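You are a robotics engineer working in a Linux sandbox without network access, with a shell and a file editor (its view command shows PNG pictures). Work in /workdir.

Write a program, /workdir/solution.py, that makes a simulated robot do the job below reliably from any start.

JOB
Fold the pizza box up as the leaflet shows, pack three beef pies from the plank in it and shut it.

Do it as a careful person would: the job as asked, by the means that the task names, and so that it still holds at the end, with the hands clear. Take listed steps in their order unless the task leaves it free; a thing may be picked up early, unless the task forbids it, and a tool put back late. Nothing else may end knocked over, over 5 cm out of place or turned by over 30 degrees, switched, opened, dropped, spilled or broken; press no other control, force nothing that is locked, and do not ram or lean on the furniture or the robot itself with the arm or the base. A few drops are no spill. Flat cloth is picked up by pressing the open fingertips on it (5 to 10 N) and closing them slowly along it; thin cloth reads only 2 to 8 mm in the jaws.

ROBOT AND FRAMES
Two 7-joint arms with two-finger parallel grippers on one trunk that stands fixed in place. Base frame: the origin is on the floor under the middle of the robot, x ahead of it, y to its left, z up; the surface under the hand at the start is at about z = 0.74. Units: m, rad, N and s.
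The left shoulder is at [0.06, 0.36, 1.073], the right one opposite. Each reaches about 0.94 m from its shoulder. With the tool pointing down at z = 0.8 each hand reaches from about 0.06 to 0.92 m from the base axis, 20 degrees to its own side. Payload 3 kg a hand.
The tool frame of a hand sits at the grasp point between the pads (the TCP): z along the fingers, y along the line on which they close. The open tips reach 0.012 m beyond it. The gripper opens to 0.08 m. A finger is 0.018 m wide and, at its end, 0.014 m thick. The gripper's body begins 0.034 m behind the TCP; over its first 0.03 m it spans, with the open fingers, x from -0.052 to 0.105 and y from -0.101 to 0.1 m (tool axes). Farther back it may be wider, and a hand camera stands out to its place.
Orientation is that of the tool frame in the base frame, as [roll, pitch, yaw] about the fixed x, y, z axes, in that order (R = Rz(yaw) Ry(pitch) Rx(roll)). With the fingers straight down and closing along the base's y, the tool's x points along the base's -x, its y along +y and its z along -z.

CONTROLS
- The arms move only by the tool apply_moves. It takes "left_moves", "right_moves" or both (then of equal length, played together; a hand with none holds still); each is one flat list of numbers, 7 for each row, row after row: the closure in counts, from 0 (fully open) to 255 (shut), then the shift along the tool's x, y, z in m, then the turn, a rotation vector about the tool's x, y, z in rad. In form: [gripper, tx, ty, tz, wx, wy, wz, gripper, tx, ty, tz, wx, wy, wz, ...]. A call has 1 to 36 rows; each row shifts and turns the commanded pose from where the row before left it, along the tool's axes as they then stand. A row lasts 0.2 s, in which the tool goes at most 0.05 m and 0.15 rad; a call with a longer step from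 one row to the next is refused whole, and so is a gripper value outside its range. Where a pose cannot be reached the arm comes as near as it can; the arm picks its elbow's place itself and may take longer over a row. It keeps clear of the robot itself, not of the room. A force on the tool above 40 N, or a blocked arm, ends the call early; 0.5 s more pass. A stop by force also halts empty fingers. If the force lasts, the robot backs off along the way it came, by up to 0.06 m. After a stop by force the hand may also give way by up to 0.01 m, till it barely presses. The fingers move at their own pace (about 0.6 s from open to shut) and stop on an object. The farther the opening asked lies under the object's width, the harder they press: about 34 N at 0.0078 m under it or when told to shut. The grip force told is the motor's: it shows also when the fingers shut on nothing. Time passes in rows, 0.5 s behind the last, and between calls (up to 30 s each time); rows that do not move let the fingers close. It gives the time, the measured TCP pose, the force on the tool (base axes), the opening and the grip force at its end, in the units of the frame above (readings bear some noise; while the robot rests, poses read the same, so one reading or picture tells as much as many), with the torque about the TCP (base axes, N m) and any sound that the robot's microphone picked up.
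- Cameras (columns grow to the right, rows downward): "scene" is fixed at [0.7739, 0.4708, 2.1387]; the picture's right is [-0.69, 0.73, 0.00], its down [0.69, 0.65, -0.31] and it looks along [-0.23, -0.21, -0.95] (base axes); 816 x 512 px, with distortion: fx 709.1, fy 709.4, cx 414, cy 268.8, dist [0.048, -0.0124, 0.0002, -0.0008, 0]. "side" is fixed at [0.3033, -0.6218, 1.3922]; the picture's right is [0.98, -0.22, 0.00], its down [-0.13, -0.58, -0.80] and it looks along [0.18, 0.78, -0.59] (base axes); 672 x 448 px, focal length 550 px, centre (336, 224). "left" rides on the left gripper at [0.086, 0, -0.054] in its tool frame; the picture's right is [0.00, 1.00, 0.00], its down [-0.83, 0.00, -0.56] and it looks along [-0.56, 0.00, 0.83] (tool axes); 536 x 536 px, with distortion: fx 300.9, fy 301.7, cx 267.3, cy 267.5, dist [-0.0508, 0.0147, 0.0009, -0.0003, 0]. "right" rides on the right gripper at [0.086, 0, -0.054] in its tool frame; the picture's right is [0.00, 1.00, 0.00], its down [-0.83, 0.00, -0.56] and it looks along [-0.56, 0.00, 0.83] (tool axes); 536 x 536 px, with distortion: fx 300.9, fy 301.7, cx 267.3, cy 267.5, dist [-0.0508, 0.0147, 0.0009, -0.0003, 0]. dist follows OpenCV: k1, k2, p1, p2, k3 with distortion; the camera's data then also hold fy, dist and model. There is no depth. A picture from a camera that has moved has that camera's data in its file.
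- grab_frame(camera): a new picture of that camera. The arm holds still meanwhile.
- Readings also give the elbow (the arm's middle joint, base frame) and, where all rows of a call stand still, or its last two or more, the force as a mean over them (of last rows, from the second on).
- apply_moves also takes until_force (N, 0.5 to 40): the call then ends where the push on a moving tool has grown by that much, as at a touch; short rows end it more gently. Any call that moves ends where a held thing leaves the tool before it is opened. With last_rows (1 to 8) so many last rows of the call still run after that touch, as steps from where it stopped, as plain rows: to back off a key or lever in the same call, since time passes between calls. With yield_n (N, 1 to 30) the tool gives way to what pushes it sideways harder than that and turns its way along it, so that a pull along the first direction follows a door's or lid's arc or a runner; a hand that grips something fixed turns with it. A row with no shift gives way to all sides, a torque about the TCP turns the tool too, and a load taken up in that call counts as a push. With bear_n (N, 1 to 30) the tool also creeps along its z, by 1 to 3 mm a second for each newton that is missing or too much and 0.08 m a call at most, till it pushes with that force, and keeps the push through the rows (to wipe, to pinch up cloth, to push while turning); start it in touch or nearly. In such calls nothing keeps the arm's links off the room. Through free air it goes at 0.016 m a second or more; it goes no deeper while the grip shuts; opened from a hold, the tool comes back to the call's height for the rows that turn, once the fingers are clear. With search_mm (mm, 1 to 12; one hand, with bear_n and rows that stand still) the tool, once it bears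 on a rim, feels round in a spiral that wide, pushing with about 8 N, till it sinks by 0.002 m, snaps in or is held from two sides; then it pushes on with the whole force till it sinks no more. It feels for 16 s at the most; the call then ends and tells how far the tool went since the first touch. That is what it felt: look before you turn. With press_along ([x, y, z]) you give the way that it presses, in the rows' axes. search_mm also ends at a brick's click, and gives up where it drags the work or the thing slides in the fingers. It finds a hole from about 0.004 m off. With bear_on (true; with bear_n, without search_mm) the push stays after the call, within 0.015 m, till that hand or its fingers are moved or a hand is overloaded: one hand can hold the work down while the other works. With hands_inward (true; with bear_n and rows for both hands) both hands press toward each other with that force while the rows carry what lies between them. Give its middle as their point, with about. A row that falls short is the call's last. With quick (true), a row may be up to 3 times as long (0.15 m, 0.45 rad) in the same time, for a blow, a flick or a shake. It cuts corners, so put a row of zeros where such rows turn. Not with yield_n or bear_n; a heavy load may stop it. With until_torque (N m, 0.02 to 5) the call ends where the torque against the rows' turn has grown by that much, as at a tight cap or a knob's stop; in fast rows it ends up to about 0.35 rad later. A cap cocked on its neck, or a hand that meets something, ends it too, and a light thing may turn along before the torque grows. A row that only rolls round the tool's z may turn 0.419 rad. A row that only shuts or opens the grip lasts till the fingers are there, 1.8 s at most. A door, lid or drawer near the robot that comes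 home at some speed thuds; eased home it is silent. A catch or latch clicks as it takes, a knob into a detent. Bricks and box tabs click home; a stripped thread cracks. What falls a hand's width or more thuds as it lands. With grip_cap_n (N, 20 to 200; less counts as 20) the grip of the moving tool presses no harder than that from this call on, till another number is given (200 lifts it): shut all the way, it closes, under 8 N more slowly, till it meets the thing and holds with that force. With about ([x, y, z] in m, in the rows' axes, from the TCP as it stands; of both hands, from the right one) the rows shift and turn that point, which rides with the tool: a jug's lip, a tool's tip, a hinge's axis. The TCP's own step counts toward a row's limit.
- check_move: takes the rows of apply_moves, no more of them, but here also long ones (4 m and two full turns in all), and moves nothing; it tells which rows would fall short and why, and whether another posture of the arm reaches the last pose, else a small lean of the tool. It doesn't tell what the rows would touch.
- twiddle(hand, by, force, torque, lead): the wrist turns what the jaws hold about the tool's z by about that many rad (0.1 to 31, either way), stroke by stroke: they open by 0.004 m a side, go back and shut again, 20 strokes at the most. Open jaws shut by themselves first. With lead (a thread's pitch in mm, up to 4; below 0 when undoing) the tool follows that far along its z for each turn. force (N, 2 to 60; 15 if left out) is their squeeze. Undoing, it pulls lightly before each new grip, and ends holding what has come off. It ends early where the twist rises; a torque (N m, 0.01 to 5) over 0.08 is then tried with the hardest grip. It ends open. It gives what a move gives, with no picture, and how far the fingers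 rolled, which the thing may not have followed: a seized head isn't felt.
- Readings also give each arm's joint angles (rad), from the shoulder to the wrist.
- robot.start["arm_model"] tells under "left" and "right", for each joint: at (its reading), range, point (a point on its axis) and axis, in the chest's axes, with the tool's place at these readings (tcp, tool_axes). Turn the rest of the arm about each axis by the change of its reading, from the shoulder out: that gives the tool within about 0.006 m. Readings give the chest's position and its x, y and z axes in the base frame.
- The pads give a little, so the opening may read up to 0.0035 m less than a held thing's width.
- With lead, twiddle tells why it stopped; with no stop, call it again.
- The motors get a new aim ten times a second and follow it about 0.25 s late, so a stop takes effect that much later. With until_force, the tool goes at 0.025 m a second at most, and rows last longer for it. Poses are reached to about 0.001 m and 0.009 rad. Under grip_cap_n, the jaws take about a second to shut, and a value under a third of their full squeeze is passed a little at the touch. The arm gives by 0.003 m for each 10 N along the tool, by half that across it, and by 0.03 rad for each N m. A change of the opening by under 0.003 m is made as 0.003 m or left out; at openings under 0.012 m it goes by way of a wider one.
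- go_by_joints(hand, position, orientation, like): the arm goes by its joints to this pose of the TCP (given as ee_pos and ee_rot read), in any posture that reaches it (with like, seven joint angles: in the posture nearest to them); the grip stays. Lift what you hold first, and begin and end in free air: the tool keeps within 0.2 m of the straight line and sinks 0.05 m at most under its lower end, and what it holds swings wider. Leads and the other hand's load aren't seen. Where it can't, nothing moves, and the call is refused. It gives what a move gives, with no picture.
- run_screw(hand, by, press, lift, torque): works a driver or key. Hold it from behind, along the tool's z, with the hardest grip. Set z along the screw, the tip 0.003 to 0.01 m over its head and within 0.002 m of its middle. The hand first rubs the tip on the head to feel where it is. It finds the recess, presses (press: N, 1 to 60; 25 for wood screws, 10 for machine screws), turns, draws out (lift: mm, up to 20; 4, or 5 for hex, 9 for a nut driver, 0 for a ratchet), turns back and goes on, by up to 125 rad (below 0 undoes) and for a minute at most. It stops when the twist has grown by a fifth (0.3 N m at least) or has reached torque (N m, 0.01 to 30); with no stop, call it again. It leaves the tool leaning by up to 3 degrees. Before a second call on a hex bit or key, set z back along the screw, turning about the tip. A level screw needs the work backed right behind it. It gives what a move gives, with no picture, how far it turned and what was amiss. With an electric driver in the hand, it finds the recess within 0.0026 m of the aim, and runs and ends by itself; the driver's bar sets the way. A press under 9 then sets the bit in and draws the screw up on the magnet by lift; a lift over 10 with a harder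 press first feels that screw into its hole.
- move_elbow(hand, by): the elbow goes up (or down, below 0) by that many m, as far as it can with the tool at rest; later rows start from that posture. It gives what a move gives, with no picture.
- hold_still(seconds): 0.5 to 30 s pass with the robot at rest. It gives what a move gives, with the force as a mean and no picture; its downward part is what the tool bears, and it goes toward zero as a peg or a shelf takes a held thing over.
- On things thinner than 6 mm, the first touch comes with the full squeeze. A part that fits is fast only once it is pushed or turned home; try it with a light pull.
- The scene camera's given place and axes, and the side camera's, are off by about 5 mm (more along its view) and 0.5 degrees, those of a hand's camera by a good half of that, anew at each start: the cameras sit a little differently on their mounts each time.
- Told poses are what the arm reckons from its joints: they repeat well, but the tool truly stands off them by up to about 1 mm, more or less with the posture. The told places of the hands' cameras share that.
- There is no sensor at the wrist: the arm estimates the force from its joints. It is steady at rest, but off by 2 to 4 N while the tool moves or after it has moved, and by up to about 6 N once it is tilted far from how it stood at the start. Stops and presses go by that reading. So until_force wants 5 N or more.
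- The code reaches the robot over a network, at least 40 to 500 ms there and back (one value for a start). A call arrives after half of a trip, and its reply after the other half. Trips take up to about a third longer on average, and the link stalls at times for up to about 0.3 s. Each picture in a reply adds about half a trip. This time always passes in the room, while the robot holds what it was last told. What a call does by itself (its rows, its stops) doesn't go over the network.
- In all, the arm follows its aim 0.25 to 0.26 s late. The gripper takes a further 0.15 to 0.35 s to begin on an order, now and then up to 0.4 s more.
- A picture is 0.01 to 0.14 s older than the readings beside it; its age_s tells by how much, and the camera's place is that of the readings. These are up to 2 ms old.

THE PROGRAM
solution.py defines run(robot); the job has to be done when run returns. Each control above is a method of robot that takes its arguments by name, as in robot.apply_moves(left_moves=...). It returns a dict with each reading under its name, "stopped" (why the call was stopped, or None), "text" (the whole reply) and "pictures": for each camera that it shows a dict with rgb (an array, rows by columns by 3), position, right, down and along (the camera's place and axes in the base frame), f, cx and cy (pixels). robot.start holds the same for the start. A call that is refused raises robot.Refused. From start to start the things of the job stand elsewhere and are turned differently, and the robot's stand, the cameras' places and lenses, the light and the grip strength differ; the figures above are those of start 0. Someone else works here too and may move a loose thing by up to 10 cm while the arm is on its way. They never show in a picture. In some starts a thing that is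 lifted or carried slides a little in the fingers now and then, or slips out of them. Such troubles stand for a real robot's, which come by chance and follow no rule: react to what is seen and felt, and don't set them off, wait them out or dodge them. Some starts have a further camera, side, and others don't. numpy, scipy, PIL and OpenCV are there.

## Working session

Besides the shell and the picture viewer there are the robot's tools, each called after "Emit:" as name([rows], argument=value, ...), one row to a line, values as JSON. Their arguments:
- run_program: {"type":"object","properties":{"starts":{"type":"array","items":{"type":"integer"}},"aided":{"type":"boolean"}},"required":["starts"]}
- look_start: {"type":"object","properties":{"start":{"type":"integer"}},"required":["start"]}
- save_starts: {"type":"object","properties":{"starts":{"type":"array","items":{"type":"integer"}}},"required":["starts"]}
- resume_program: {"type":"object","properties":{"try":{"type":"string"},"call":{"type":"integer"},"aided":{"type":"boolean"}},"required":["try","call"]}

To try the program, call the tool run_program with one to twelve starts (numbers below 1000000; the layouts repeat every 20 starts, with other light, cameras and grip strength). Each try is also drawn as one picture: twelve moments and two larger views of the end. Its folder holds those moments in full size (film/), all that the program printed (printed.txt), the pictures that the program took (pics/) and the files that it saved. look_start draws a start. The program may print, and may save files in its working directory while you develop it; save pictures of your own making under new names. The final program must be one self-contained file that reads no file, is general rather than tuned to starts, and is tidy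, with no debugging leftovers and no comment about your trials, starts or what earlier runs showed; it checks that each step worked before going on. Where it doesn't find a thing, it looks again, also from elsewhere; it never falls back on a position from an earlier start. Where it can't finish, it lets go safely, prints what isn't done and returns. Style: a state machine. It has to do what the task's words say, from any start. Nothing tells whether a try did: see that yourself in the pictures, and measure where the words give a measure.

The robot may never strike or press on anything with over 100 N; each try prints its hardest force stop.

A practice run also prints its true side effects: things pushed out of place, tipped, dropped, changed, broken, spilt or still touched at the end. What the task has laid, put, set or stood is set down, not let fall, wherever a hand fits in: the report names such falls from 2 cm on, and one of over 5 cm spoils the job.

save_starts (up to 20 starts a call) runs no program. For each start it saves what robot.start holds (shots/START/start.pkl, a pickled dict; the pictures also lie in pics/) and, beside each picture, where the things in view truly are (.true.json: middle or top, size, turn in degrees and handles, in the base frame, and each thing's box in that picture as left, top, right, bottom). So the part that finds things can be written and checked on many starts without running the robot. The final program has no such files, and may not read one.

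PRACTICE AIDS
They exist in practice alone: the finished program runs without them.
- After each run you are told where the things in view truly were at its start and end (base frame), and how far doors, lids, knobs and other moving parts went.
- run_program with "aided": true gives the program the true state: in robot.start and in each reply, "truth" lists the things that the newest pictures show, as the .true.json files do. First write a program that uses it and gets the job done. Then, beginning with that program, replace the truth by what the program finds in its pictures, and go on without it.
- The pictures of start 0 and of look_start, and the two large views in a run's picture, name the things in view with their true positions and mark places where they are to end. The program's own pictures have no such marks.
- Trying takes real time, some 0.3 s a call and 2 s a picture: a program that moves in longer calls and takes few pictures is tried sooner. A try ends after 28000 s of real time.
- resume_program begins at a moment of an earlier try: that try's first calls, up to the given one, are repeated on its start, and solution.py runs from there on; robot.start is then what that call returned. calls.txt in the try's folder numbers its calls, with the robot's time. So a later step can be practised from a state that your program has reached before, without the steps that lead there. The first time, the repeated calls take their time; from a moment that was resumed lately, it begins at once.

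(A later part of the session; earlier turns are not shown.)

View /workdir/pics/all0.png

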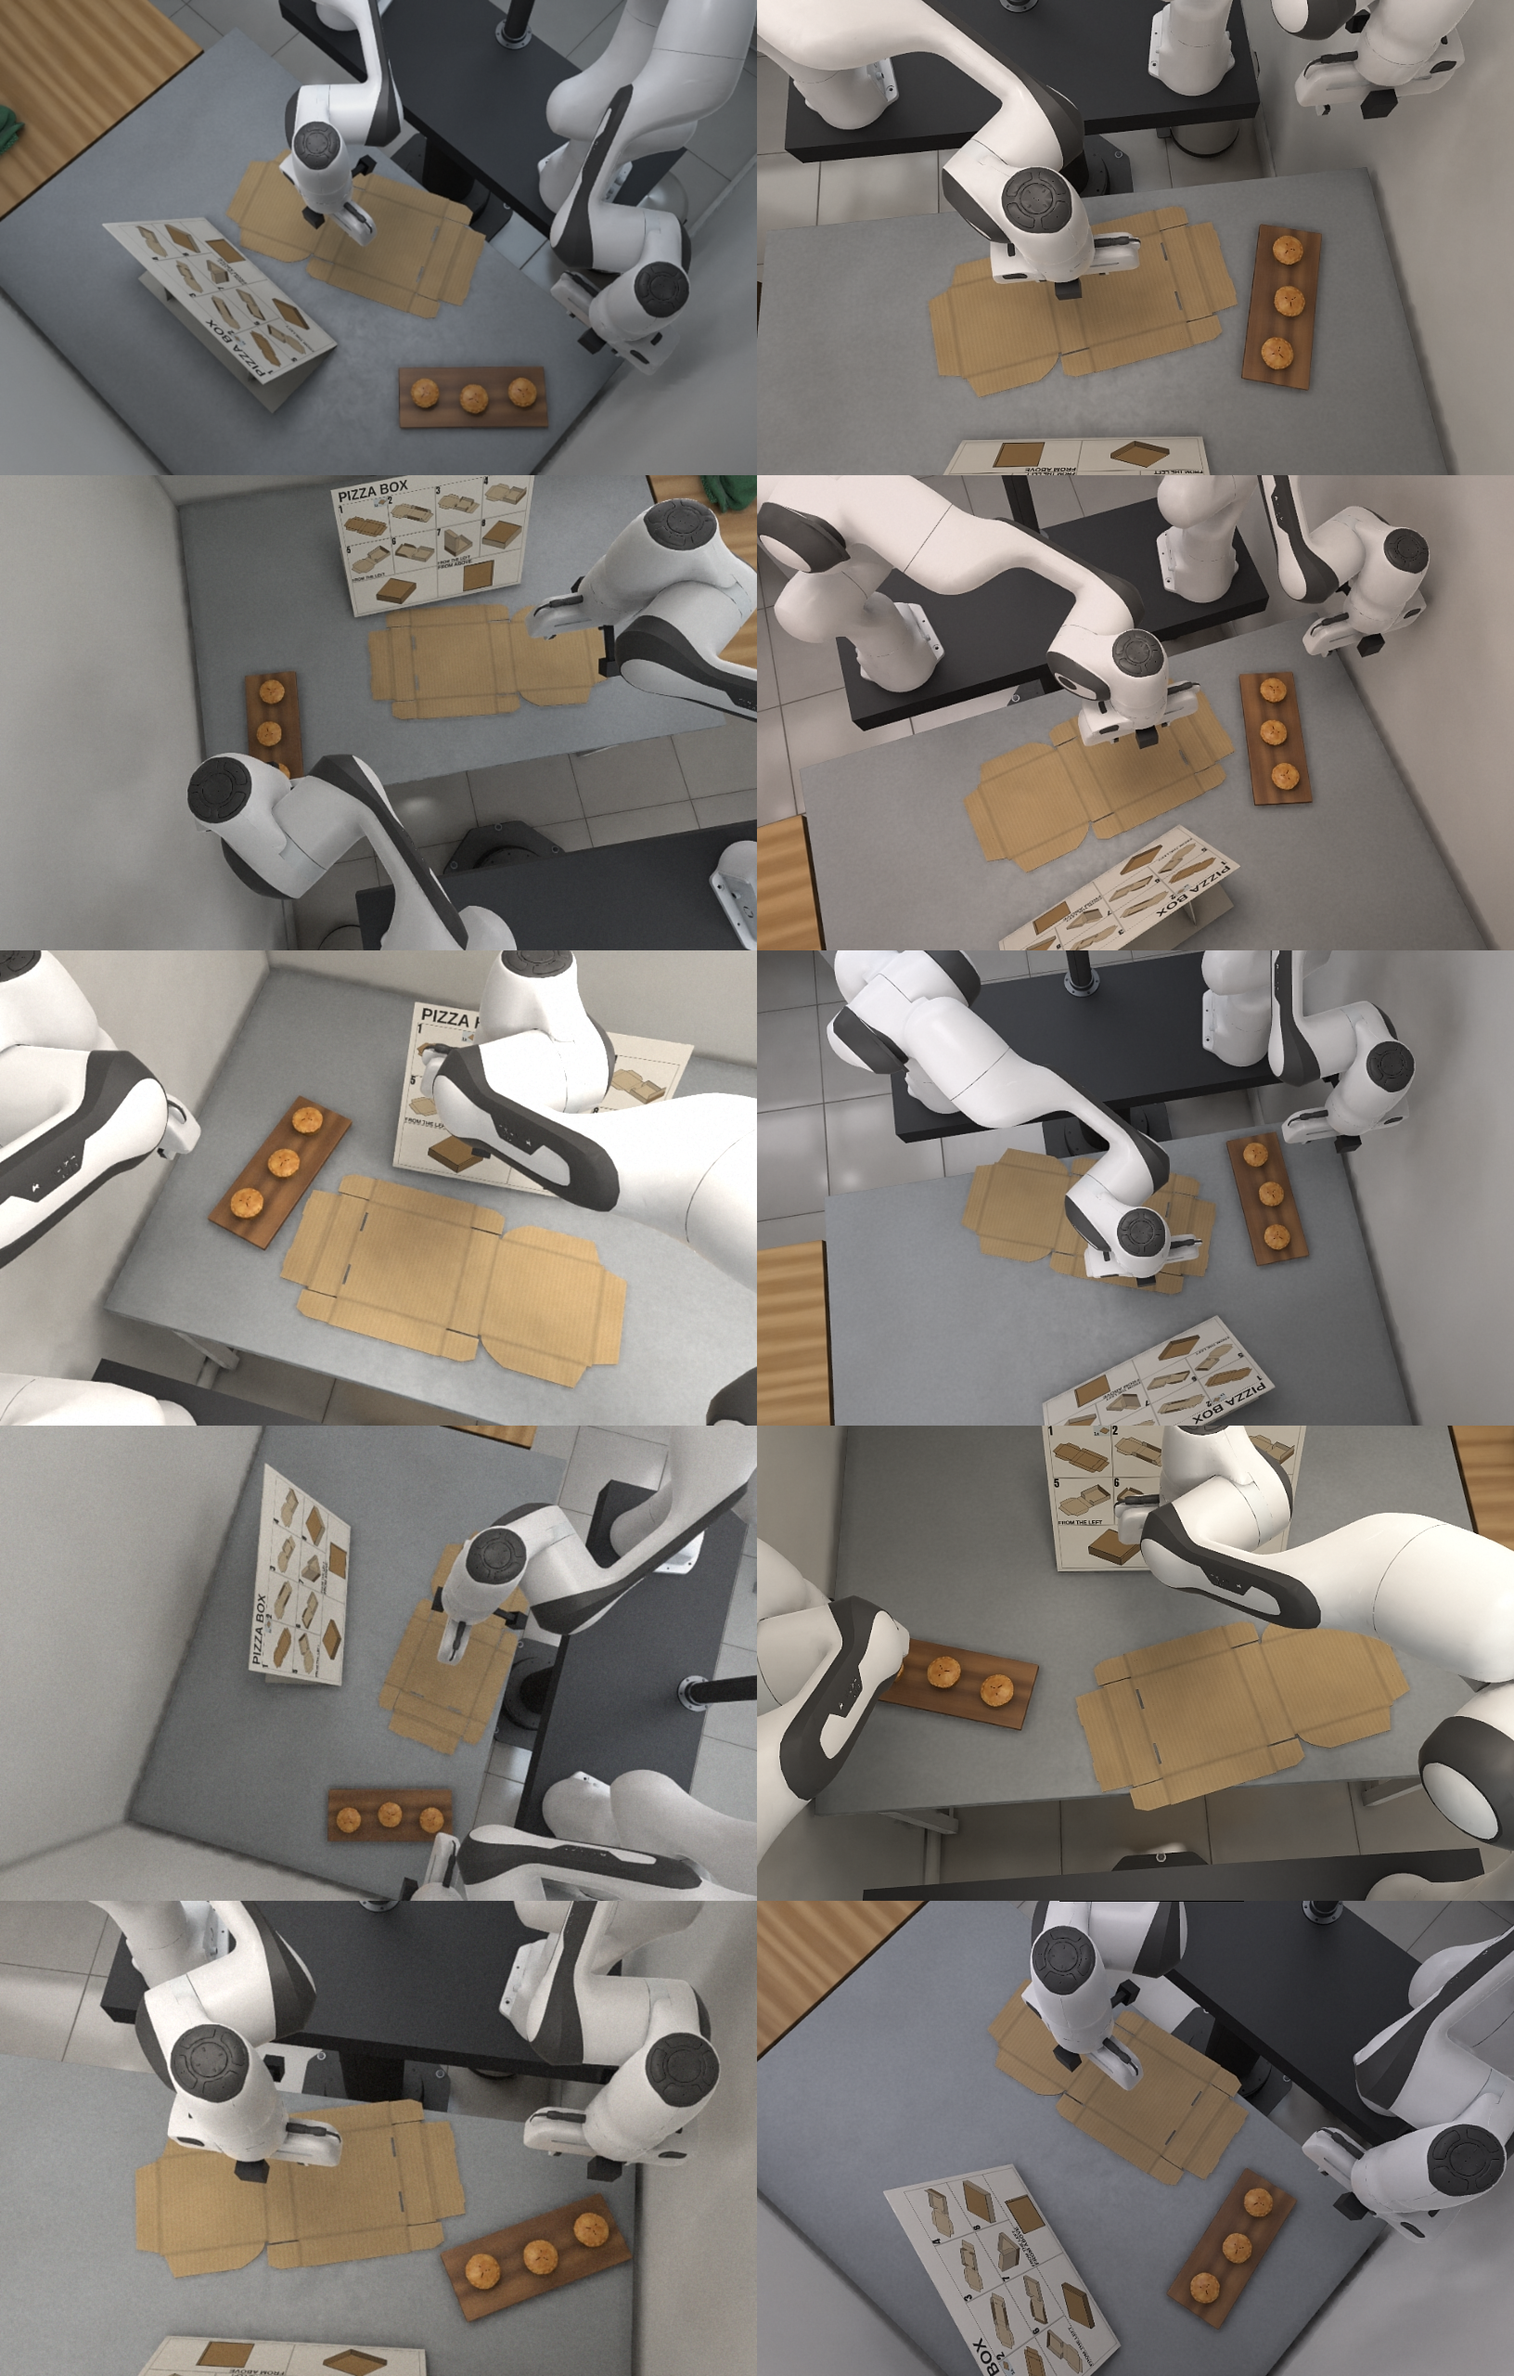

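View /workdir/pics/all1.png

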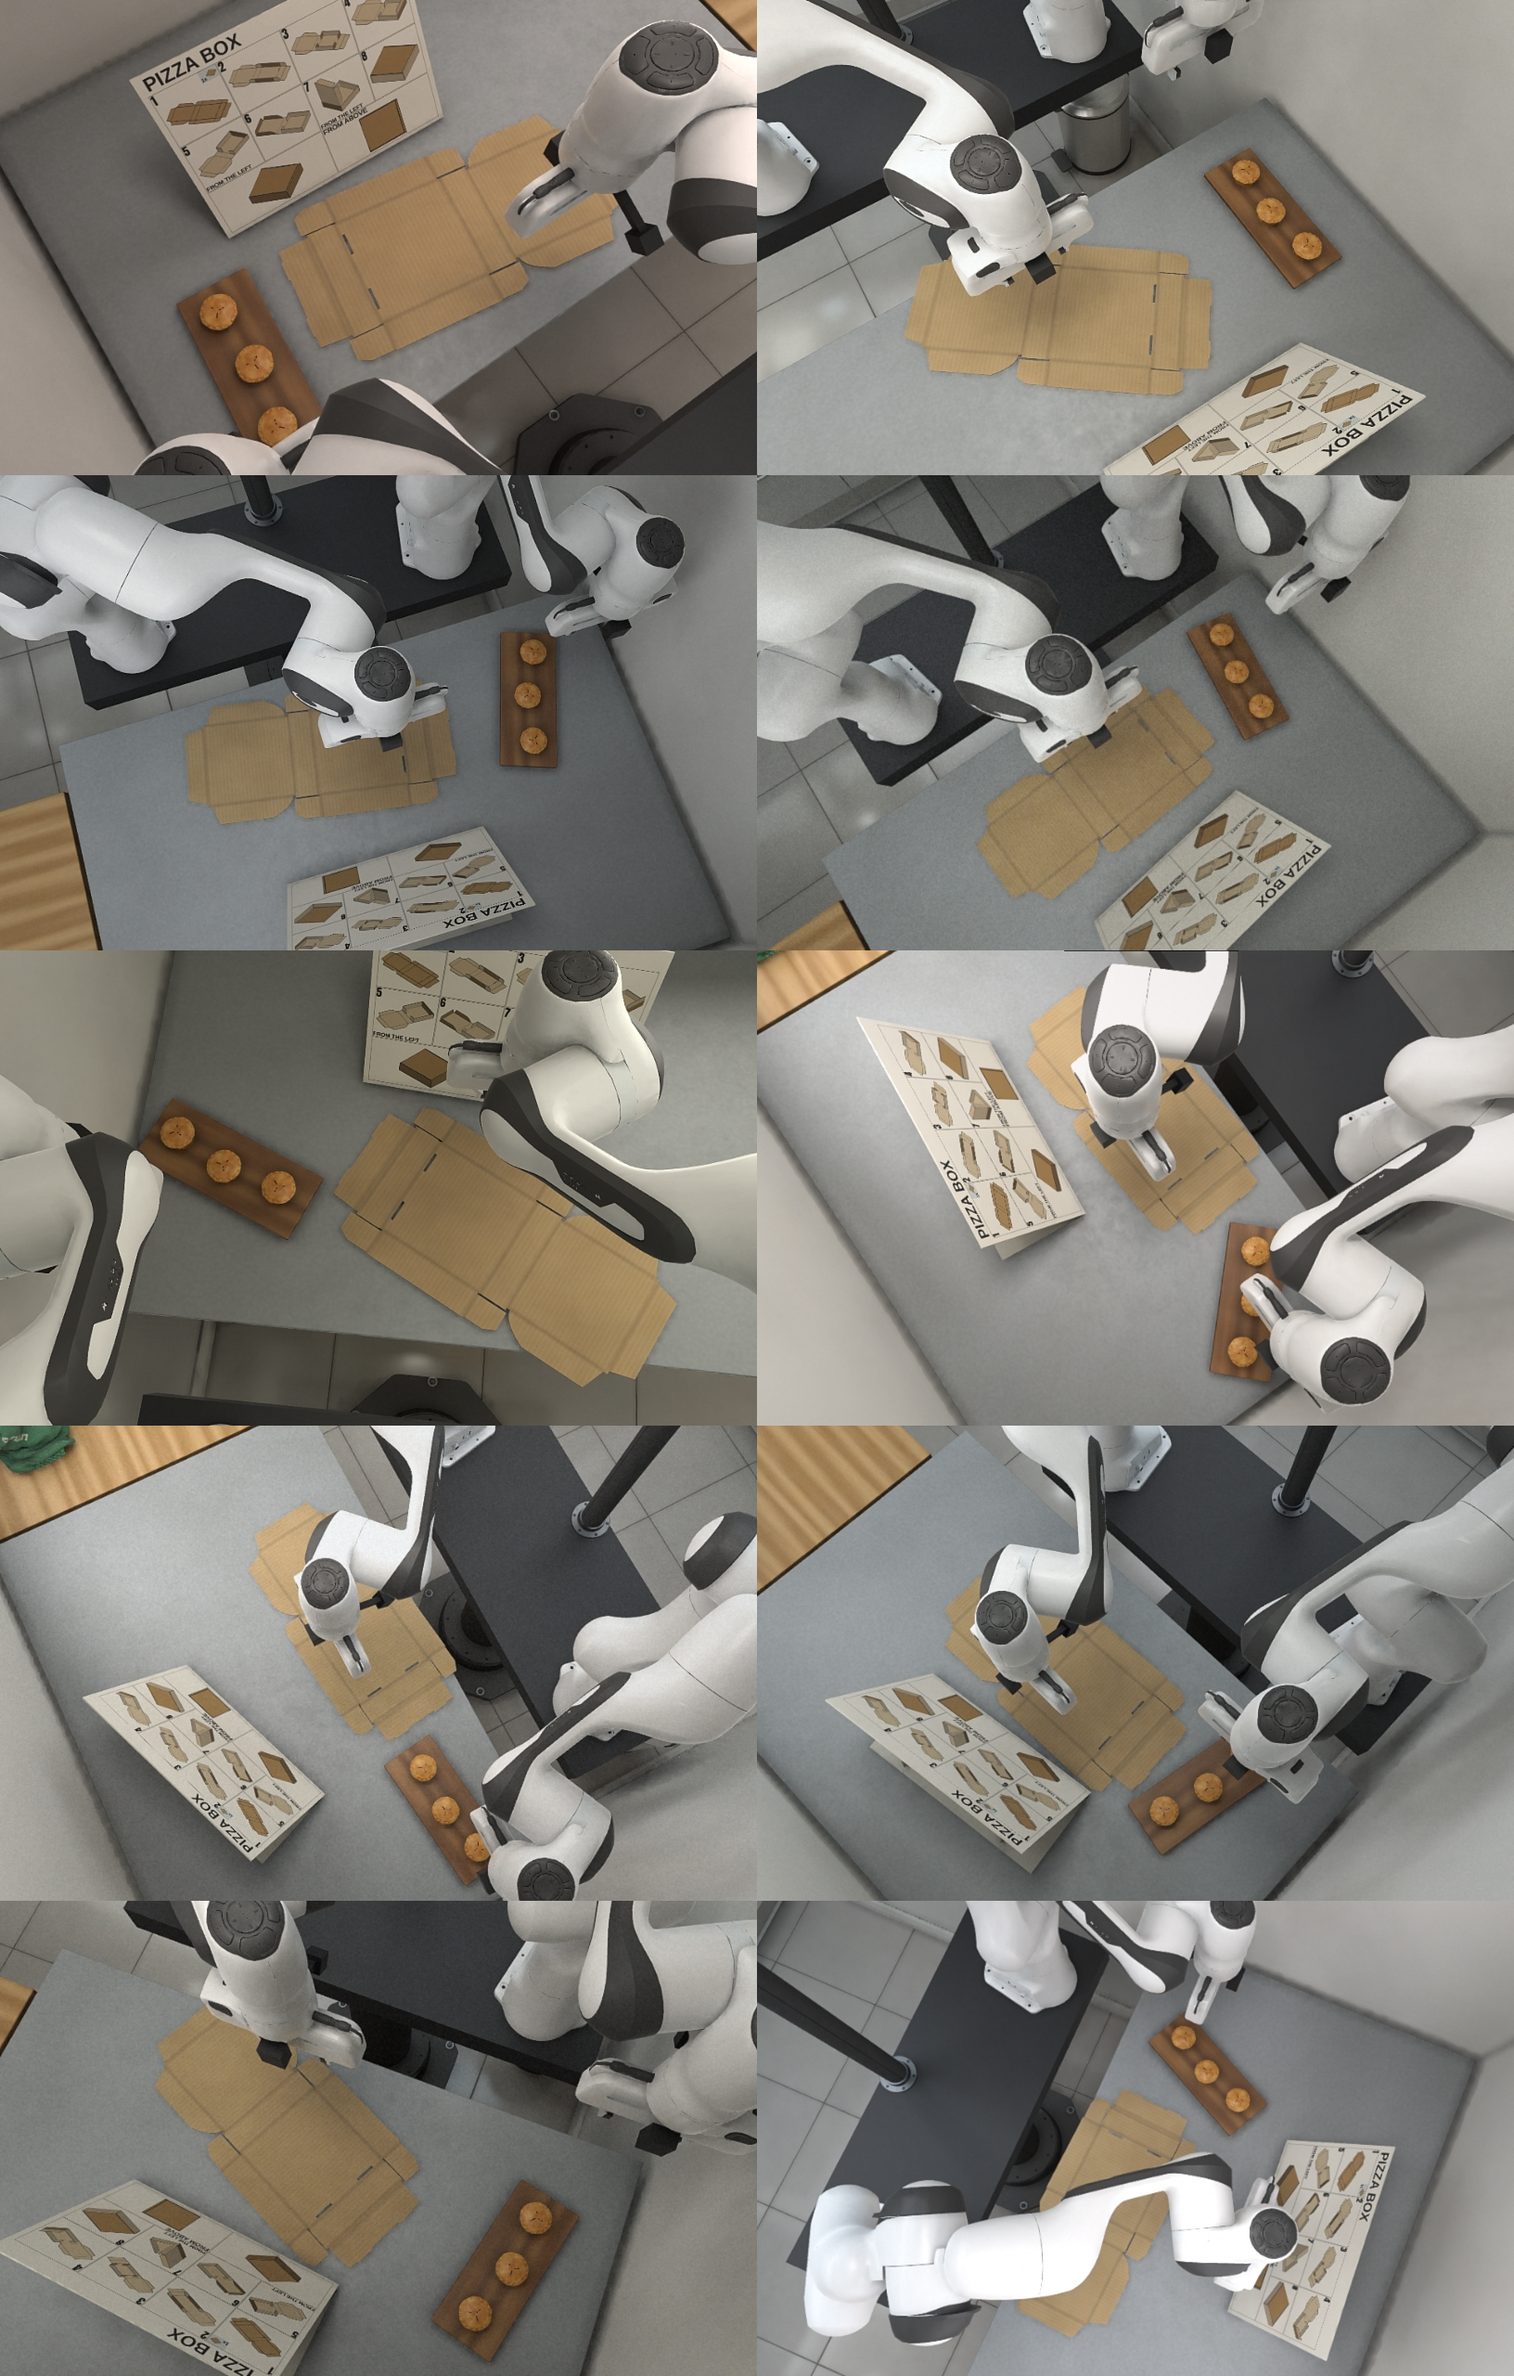

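```bash
mkdir -p /workdir/dev; cd /workdir/dev; cat > lib0.py <<'E'
import numpy as np, cv2, time
from scipy.spatial.transform import Rotation as Rot, Slerp
np.set_printoptions(precision=4, suppress=True, linewidth=160)
def V(*a): return np.array(a, float)
def unit(v): v=np.asarray(v,float); return v/np.linalg.norm(v)
def rotv(v): return Rot.from_rotvec(np.asarray(v,float)).as_matrix()
def Rz(a): return rotv([0,0,a])
def Ry(a): return rotv([0,a,0])
def Rx(a): return rotv([a,0,0])
DOWN=np.diag([-1.,1,-1])
rad=np.radians
class Bot:
    def __init__(s, robot):
        s.r=robot; s.last=robot.start
        s.p={};s.R={};s.g={}
        for h in('left','right'):
            s.sync(h); s.g[h]=float(np.clip(round(255*(1-s.last[h+'_grip_width']/0.08)),0,255))
    def meas(s,h):
        return np.array(s.last[h+'_ee_pos']), Rot.from_euler('xyz',s.last[h+'_ee_rot']).as_matrix()
    def sync(s,h): s.p[h],s.R[h]=s.meas(h)
    def rows(s,h,way,n_list):
        p,R,g=s.p[h],s.R[h],s.g[h]; out=[]
        for (p1,R1,g1),n in zip(way,n_list):
            rv=Rot.from_matrix(R.T@R1).as_rotvec(); p0,R0=p,R
            for i in range(1,n+1):
                pn=p0+(p1-p0)*i/n; Rn=R0@rotv(rv*i/n)
                out.append(([g1,*(R.T@(pn-p)),*(rv/n)],pn,Rn)); p,R=pn,Rn
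        return out
    def move(s,left=None,right=None,step=0.04,turn=0.13,**kw):
        ways={h:w for h,w in(('left',left),('right',right)) if w is not None}
        for h in ways:
            if isinstance(ways[h],tuple): ways[h]=[ways[h]]
            p,R,g=s.p[h],s.R[h],s.g[h]; full=[]
            for w in ways[h]:
                p=p if w[0] is None else np.asarray(w[0],float)
                R=R if len(w)<2 or w[1] is None else w[1]
                g=g if len(w)<3 or w[2] is None else w[2]
                full.append((p,R,g))
            ways[h]=full
        m=max(len(w) for w in ways.values()); ns=[1]*m
        for h,w in ways.items():
            while len(w)<m: w.append(w[-1])
            p,R=s.p[h],s.R[h]
            for i,(p1,R1,_) in enumerate(w):
                ns[i]=max(ns[i],int(np.ceil(np.linalg.norm(p1-p)/step-1e-6)),int(np.ceil(Rot.from_matrix(R.T@R1).magnitude()/turn-1e-6)))
                p,R=p1,R1
        rows={h:s.rows(h,w,ns) for h,w in ways.items()}
        N=sum(ns)
        for a in range(0,N,36):
            args={h+'_moves':[float(x) for r in rows[h][a:a+36] for x in r[0]] for h in rows}
            s.last=s.r.apply_moves(**args,**kw)
            for h in rows:
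                r=rows[h][min(a+36,N)-1]; s.g[h]=r[0][0]; s.p[h],s.R[h]=r[1],r[2]
            if s.last['stopped']:
                print('STOP',s.last['stopped'])
                for h in rows: s.sync(h)
                return False
        return True
    def show(s,tag=''):
        L=s.last
        print(tag,'t=%.1f'%L['time'])
        for h in('left','right'):
            p,R=s.meas(h)
            print('   ',h,'p',p,'err',(p-s.p[h])*1000,'rerr %.3f'%Rot.from_matrix(R.T@s.R[h]).magnitude(),'F',np.array(L[h+'_contact_force']),'w',L[h+'_grip_width'],'q',np.array(L[h+'_joint angles']))
    def pic(s,c):
        return s.r.grab_frame(camera=c)['pictures'][c]
E
cat > e1.py <<'E'
def run(robot):
    b=Bot(robot)
    print(robot.start.get('truth'))
    print([m for m in dir(robot) if not m.startswith('_')])
    # leaflet close-ups
    c=V(0.76,0.016,0.873); n=V(-np.cos(rad(30)),0,np.sin(rad(30))); up=V(np.sin(rad(30)),0,np.cos(rad(30)))
    R=Ry(-rad(26))@DOWN
    b.move(right=(V(0.5,0.05,1.05),R))
    print(b.last['text']); print(b.last.keys(), b.last['pictures'].keys())
    for u,v,d in[(0,0,0.3),(0.14,0.04,0.15),(0.05,0.04,0.15),(-0.05,0.04,0.15),(-0.14,0.04,0.15),(-0.14,-0.04,0.15),(-0.05,-0.04,0.15),(0.05,-0.04,0.15),(0.14,-0.04,0.15)]:
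        cam=c+V(0,u,0)+up*(v+0.04)+n*d
        b.move(right=(cam-R@V(0.086,0,-0.054),R))
        b.show(); b.pic('right')
    b.move(right=(V(0.4,-0.45,1.1),DOWN))
    b.pic('scene'); b.pic('side')
E
cat lib0.py e1.py > ../solution.py
```

```text
(no output)
```

Emit:
run_program(starts=[0], aided=true)

```text
start 0: the program ran to its end; ended at 21 s after 22 calls; force stops 0; side effects: none; picture: runs/002_start0/film.png
truly, at the start (base frame, m): pizza box middle [0.433, 0.145, 0.741], turned -157.0 degrees; beef pie middle [0.491, 0.568, 0.766], turned 44.0 degrees; pizza box inside top [0.434, 0.143, 0.743], turned -157.0 degrees; beef pie middle [0.628, 0.427, 0.766], turned 124.0 degrees; beef pie middle [0.568, 0.506, 0.766], turned 84.0 degrees; pizza box left back ear middle [0.586, 0.079, 0.741], turned to 0.0 degrees (shut 90.0, open 0.0); pizza box back wall middle [0.48, 0.034, 0.741], turned to -0.0 degrees (shut 90.0, open 0.0); pizza box left side middle [0.54, 0.19, 0.741], turned to 0.0 degrees (shut 90.0, open 0.0); pizza box left lid wing middle [0.624, -0.035, 0.741], turned to 0.0 degrees (shut 90.0, open 0.0); pizza box lid middle [0.525, -0.073, 0.741], turned to 0.0 degrees (shut 90.0, open 0.0); box leaflet middle [0.774, 0.016, 0.873], turned -90.0 degrees; pizza box right back ear middle [0.374, -0.011, 0.741], turned to 0.0 degrees (shut 90.0, open 0.0); pizza box right side middle [0.327, 0.1, 0.741], turned to 0.0 degrees (shut 90.0, open 0.0); pizza box left front ear middle [0.492, 0.303, 0.741], turned to -0.0 degrees (shut 90.0, open 0.0); pizza box front wall middle [0.386, 0.256, 0.741], turned to -0.0 degrees (shut 90.0, open 0.0); pizza box right lid wing middle [0.429, -0.117, 0.741], turned to 0.0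 degrees (shut 90.0, open 0.0)
truly, at the end (base frame, m): pizza box middle [0.433, 0.145, 0.741], turned -157.0 degrees; beef pie middle [0.491, 0.568, 0.766], turned 44.0 degrees; pizza box inside top [0.434, 0.143, 0.743], turned -157.0 degrees; beef pie middle [0.628, 0.427, 0.766], turned 124.0 degrees; beef pie middle [0.568, 0.506, 0.766], turned 84.0 degrees; plank middle [0.564, 0.502, 0.746], turned -136.0 degrees; pizza box inner wall middle [0.365, 0.306, 0.741], turned to 0.0 degrees (shut 90.0, open 0.0); pizza box wall top middle [0.376, 0.281, 0.741], turned to -0.0 degrees (shut 90.0, open 0.0); pizza box left front ear middle [0.492, 0.303, 0.741], turned to -0.0 degrees (shut 90.0, open 0.0); pizza box front wall middle [0.386, 0.256, 0.741], turned to -0.0 degrees (shut 90.0, open 0.0)
truly, parts that move: pizza box left back ear turns from 90 (shut) to 0 (open) degrees: 0 at the start, 0 to 0 on the way, 0 at the end; pizza box back wall turns from 90 (shut) to 0 (open) degrees: -0 at the start, -0 to -0 on the way, -0 at the end; pizza box left side turns from 90 (shut) to 0 (open) degrees: 0 at the start, 0 to 0 on the way, 0 at the end; pizza box left lid wing turns from 90 (shut) to 0 (open) degrees: 0 at the start, 0 to 0 on the way, 0 at the end; pizza box lid turns from 90 (shut) to 0 (open) degrees: 0 at the start, 0 to 0 on the way, 0 at the end; pizza box right back ear turns from 90 (shut) to 0 (open) degrees: 0 at the start, 0 to 0 on the way, 0 at the end; pizza box right side turns from 90 (shut) to 0 (open) degrees: 0 at the start, 0 to 0 on the way, 0 at the end; pizza box left front ear turns from 90 (shut) to 0 (open) degrees: -0 at the start, -0 to -0 on the way, -0 at the end
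.637  0.911]
 t=5.2
    left p [0.3776 0.5737 1.0201] err [0.1 0.1 0. ] rerr 0.000 F [1.3 1.1 1.2] w 0.0799 q [-0.588 -0.443 -0.005  2.663 -0.002  0.922 -0.59 ]
    right p [0.763  0.1484 1.0084] err [-8.0645 -7.6     1.9529] rerr 0.004 F [ 0.6 -0.3 -0.4] w 0.0799 q [ 0.689  1.211 -0.038  0.419 -0.264  1.166  0.747]
 t=7.0
    left p [0.3776 0.5733 1.0202] err [ 0.1 -0.3  0.1] rerr 0.000 F [-0.4  0.9  0.7] w 0.0799 q [-0.588 -0.443 -0.003  2.663 -0.002  0.923 -0.59 ]
    right p [0.763  0.0582 1.008 ] err [-8.0645 -7.8     1.5529] rerr 0.003 F [ 1.2  0.6 -1. ] w 0.0799 q [ 0.674  0.756 -0.147  1.244 -0.206  0.773  0.709]
 t=9.1
    left p [0.3773 0.5737 1.0202] err [-0.2  0.1  0.1] rerr 0.000 F [0.5 1.2 0.9] w 0.0799 q [-0.588 -0.443 -0.005  2.663 -0.002  0.923 -0.592]
    right p [ 0.7635 -0.0401  1.0073] err [-7.5645 -6.1     0.8529] rerr 0.004 F [ 1.4  0.4 -0.5] w 0.0799 q [ 0.572  0.578 -0.152  1.552 -0.199  0.618  0.604]
 t=11.2
    left p [0.3775 0.5735 1.0202] err [ 0.  -0.1  0.1] rerr 0.000 F [0.4 0.6 0.7] w 0.0799 q [-0.588 -0.443 -0.005  2.663 -0.002  0.922 -0.59 ]
    right p [ 0.7632 -0.1307  1.0078] err [-7.8645 -6.7     1.3529] rerr 0.004 F [ 1.1  0.7 -1.3] w 0.0799 q [ 0.457  0.468 -0.145  1.735 -0.166  0.52   0.469]
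 t=12.2
    left p [0.3775 0.5735 1.0201] err [ 0.  -0.1  0. ] rerr 0.000 F [0.3 0.7 0.7] w 0.0799 q [-0.588 -0.443 -0.005  2.663 -0.002  0.923 -0.59 ]
    right p [ 0.7232 -0.1306  0.9387] err [-7.8645 -6.6     1.535 ] rerr 0.003 F [-0.3  1.7 -2.2] w 0.0799 q [ 0.508  0.475 -0.185  1.929 -0.227  0.326  0.564]
 t=13.6
    left p [0.3774 0.5733 1.0202] err [-0.1 -0.3  0.1] rerr 0.001 F [-0.2  0.5  1. ] w 0.0799 q [-0.588 -0.443 -0.005  2.663 -0.002  0.922 -0.59 ]
    right p [ 0.7234 -0.0411  0.9388] err [-7.6645 -7.1     1.635 ] rerr 0.005 F [ 0.9  0.8 -1.4] w 0.0799 q [ 0.637  0.571 -0.199  1.756 -0.25   0.435  0.702]
 t=14.9
    left p [0.3776 0.5733 1.0203] err [ 0.1 -0.3  0.2] rerr 0.001 F [ 0.3 -0.3  1.1] w 0.0799 q [-0.588 -0.443 -0.005  2.663 -0.002  0.922 -0.59 ]
    right p [0.7237 0.0588 0.9387] err [-7.3645 -7.2     1.535 ] rerr 0.005 F [ 1.3 -0.2 -2. ] w 0.0799 q [ 0.74   0.724 -0.188  1.484 -0.246  0.586  0.806]
 t=16.2
    left p [0.3773 0.5734 1.0202] err [-0.2 -0.2  0.1] rerr 0.001 F [0.2 0.4 0.2] w 0.0799 q [-0.588 -0.443 -0.005  2.663 -0.002  0.922 -0.59 ]
    right p [0.7231 0.149  0.9391] err [-7.9645 -7.      1.935 ] rerr 0.005 F [ 1.8 -0.2 -1.4] w 0.0799 q [ 0.801  0.939 -0.169  1.094 -0.225  0.785  0.86 ]
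```

```bash
cd /workdir/runs/002_start0; ls . pics; head -c 5000 printed.txt | tail -c 2500; cat calls.txt | head -8
python3 - <<'E'
from PIL import Image
import glob
fs=sorted(glob.glob('pics/*right.png'))
print(fs)
fs=fs[-9:]
W=Image.new('RGB',(536*3,536*3))
for i,f in enumerate(fs):
    W.paste(Image.open(f).rotate(180),((i%3)*536,(i//3)*536))
W.save('/workdir/pics/leaf.png')
E
```

```text
.:
calls.txt
film
film.png
pics
printed.txt
solution.py

pics:
000_left.json
000_left.png
000_right.json
000_right.png
000_scene.json
000_scene.png
000_side.json
000_side.png
003_right.json
003_right.png
006_right.json
006_right.png
008_right.json
008_right.png
010_right.json
010_right.png
013_right.json
013_right.png
015_right.json
015_right.png
017_right.json
017_right.png
019_right.json
019_right.png
022_right.json
022_right.png
024_scene.json
024_scene.png
025_side.json
025_side.png
, 'axis': [0.92, 0.39, 0.0], 'pivot': [0.396, 0.234, 0.741], 'now': -0.0, 'shut_open': [90.0, 0.0]}, {'name': 'pizza box right lid wing', 'centre': [0.429, -0.117, 0.741], 'handles': [[0.421, -0.132, 0.741]], 'moves': 'turns', 'axis': [-0.39, 0.92, 0.0], 'pivot': [0.445, -0.107, 0.741], 'now': 0.0, 'shut_open': [90.0, 0.0]}]
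['Refused', 'start']
time: 1.5
left_ee_pos: [0.3775, 0.5734, 1.0202]
left_ee_rot: [-3.14, 0.0, -3.141]
left_contact_force: [1.1, 0.4, 0.5]
left_ft_torque: [0.04, 0.11, 0.08]
left_grip_width: 0.0799
left_gripper_force: 0.0
left_joint angles: [-0.588, -0.443, -0.003, 2.663, -0.002, 0.922, -0.59]
left_elbow: [0.009, 0.326, 1.3939]
right_ee_pos: [0.5, 0.0496, 1.05]
right_ee_rot: [3.136, 0.452, 3.136]
right_contact_force: [2.5, 1.4, -1.9]
right_ft_torque: [-0.16, 0.48, -0.1]
right_grip_width: 0.0799
right_gripper_force: 0.1
right_joint angles: [0.826, 0.056, -0.026, 2.155, -0.522, 0.67, 1.173]
right_elbow: [0.1289, -0.2881, 1.384]
right joints allow a turn about the tool's z of: [0.873, -4.712]
chest position: [-0.0001, -0.0002, 1.073]
chest axes: [[1.0, -0.0001, 0.0001], [0.0001, 1.0, 0.0001], [-0.0001, -0.0001, 1.0]]
dict_keys(['stopped', 'text', 'time', 'left_ee_pos', 'left_ee_rot', 'left_contact_force', 'left_ft_torque', 'left_grip_width', 'left_gripper_force', 'left_joint angles', 'left_elbow', 'right_ee_pos', 'right_ee_rot', 'right_contact_force', 'right_ft_torque', 'right_grip_width', 'right_gripper_force', 'right_joint angles', 'right_elbow', "right joints allow a turn about the tool's z of", 'chest position', 'chest axes', 'truth', 'pictures']) dict_keys([])
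 t=2.9
    left p [0.3774 0.5735 1.0201] err [-0.1 -0.1  0. ] rerr 0.001 F [0.2 0.2 0.7] w 0.0799 q [-0.588 -0.443 -0.003  2.663 -0.002  0.922 -0.59 ]
    right p [0.6217 0.0159 1.0465] err [ 0.5393 -0.1    -0.3061] rerr 0.007 F [1.  0.3 1. ] w 0.0799 q [ 0.693  0.253 -0.073  1.918 -0.401  0.637  0.911]
 t=5.2
    left p [0.3776 0.5737 1.0201] err [0.1 0.1 0. ] rerr 0.000 F [1.3 1.1 1.2] w 0.0799 q [-0.588 -0.443 -0.005  2.663 -0.002  0.922 -0.59 ]
    right p [0.763  0.1484 1.0084] err [-8.0645 -7.6     1.9529] rerr 0.004 F [ 0.6 -0.3 -0.4] w 0.0799 q [ 0.689  1.211 -0.038  0.419 -0.264  1.166  0.747]
 t=7.0
    left p [0.3776 0.5733 1.0202] err [ 0.1 -0.3  0.1] rerr 0.000 F [-0.4  0.9  0.7] w 0.0799 q [-0.588 -0.443 -0.003  2.663 -0.002  0.923 -0.59 ]
    right p [0.763  0.0582 1.008 ] err [-8.0645 -7.8     1.5529] rerr 0.003 F [ 1.2  0.6 -1. ] w 0.0799 q [ 0.674  0.756 -0.141 1.5 s apply_moves
2 2.9 s apply_moves
3 3.0 s grab_frame
4 5.2 s apply_moves
5 5.3 s grab_frame
6 7.0 s apply_moves
7 7.1 s grab_frame
8 9.1 s apply_moves
['pics/000_right.png', 'pics/003_right.png', 'pics/006_right.png', 'pics/008_right.png', 'pics/010_right.png', 'pics/013_right.png', 'pics/015_right.png', 'pics/017_right.png', 'pics/019_right.png', 'pics/022_right.png']
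```

View /workdir/pics/leaf.png

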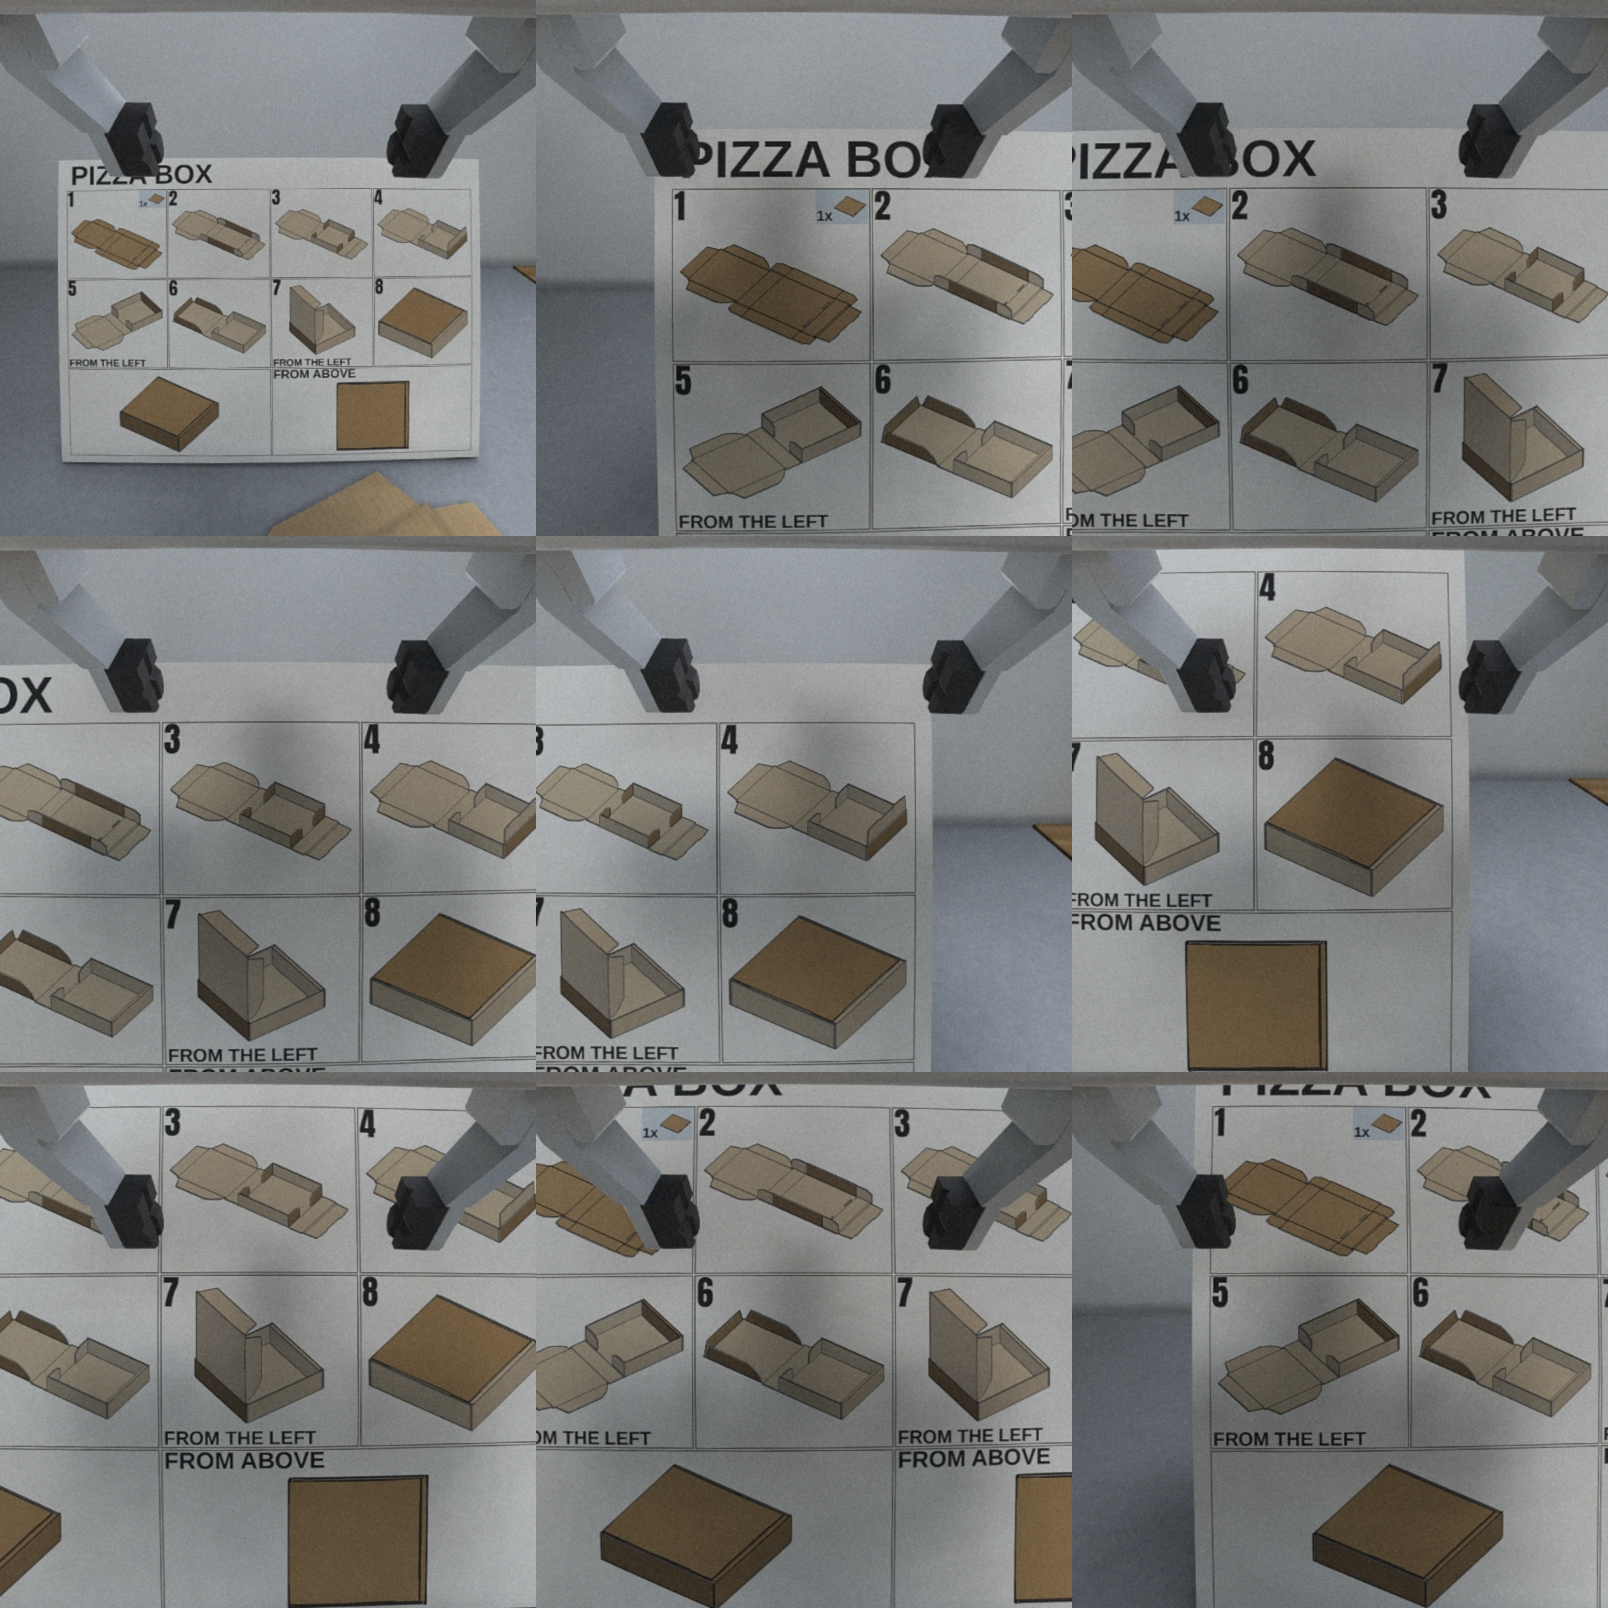

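```bash
cd /workdir; python3 - <<'E'
from PIL import Image, ImageEnhance
I=Image.open('pics/leaf.png')
bx=[(670,190,870,360),(1228,190,1428,360),(163,722,363,892),(720,722,920,892),(672,362,872,532),(870,362,1070,532),(1060,740,1260,910),(1255,738,1455,908)]
W=Image.new('RGB',(1600,680))
for i,b in enumerate(bx):
    W.paste(ImageEnhance.Brightness(I.crop(b).resize((400,340),Image.LANCZOS)).enhance(1.6),((i%4)*400,(i//4)*340))
W.save('pics/leaf2.png')
E
```

```text
(no output)
```

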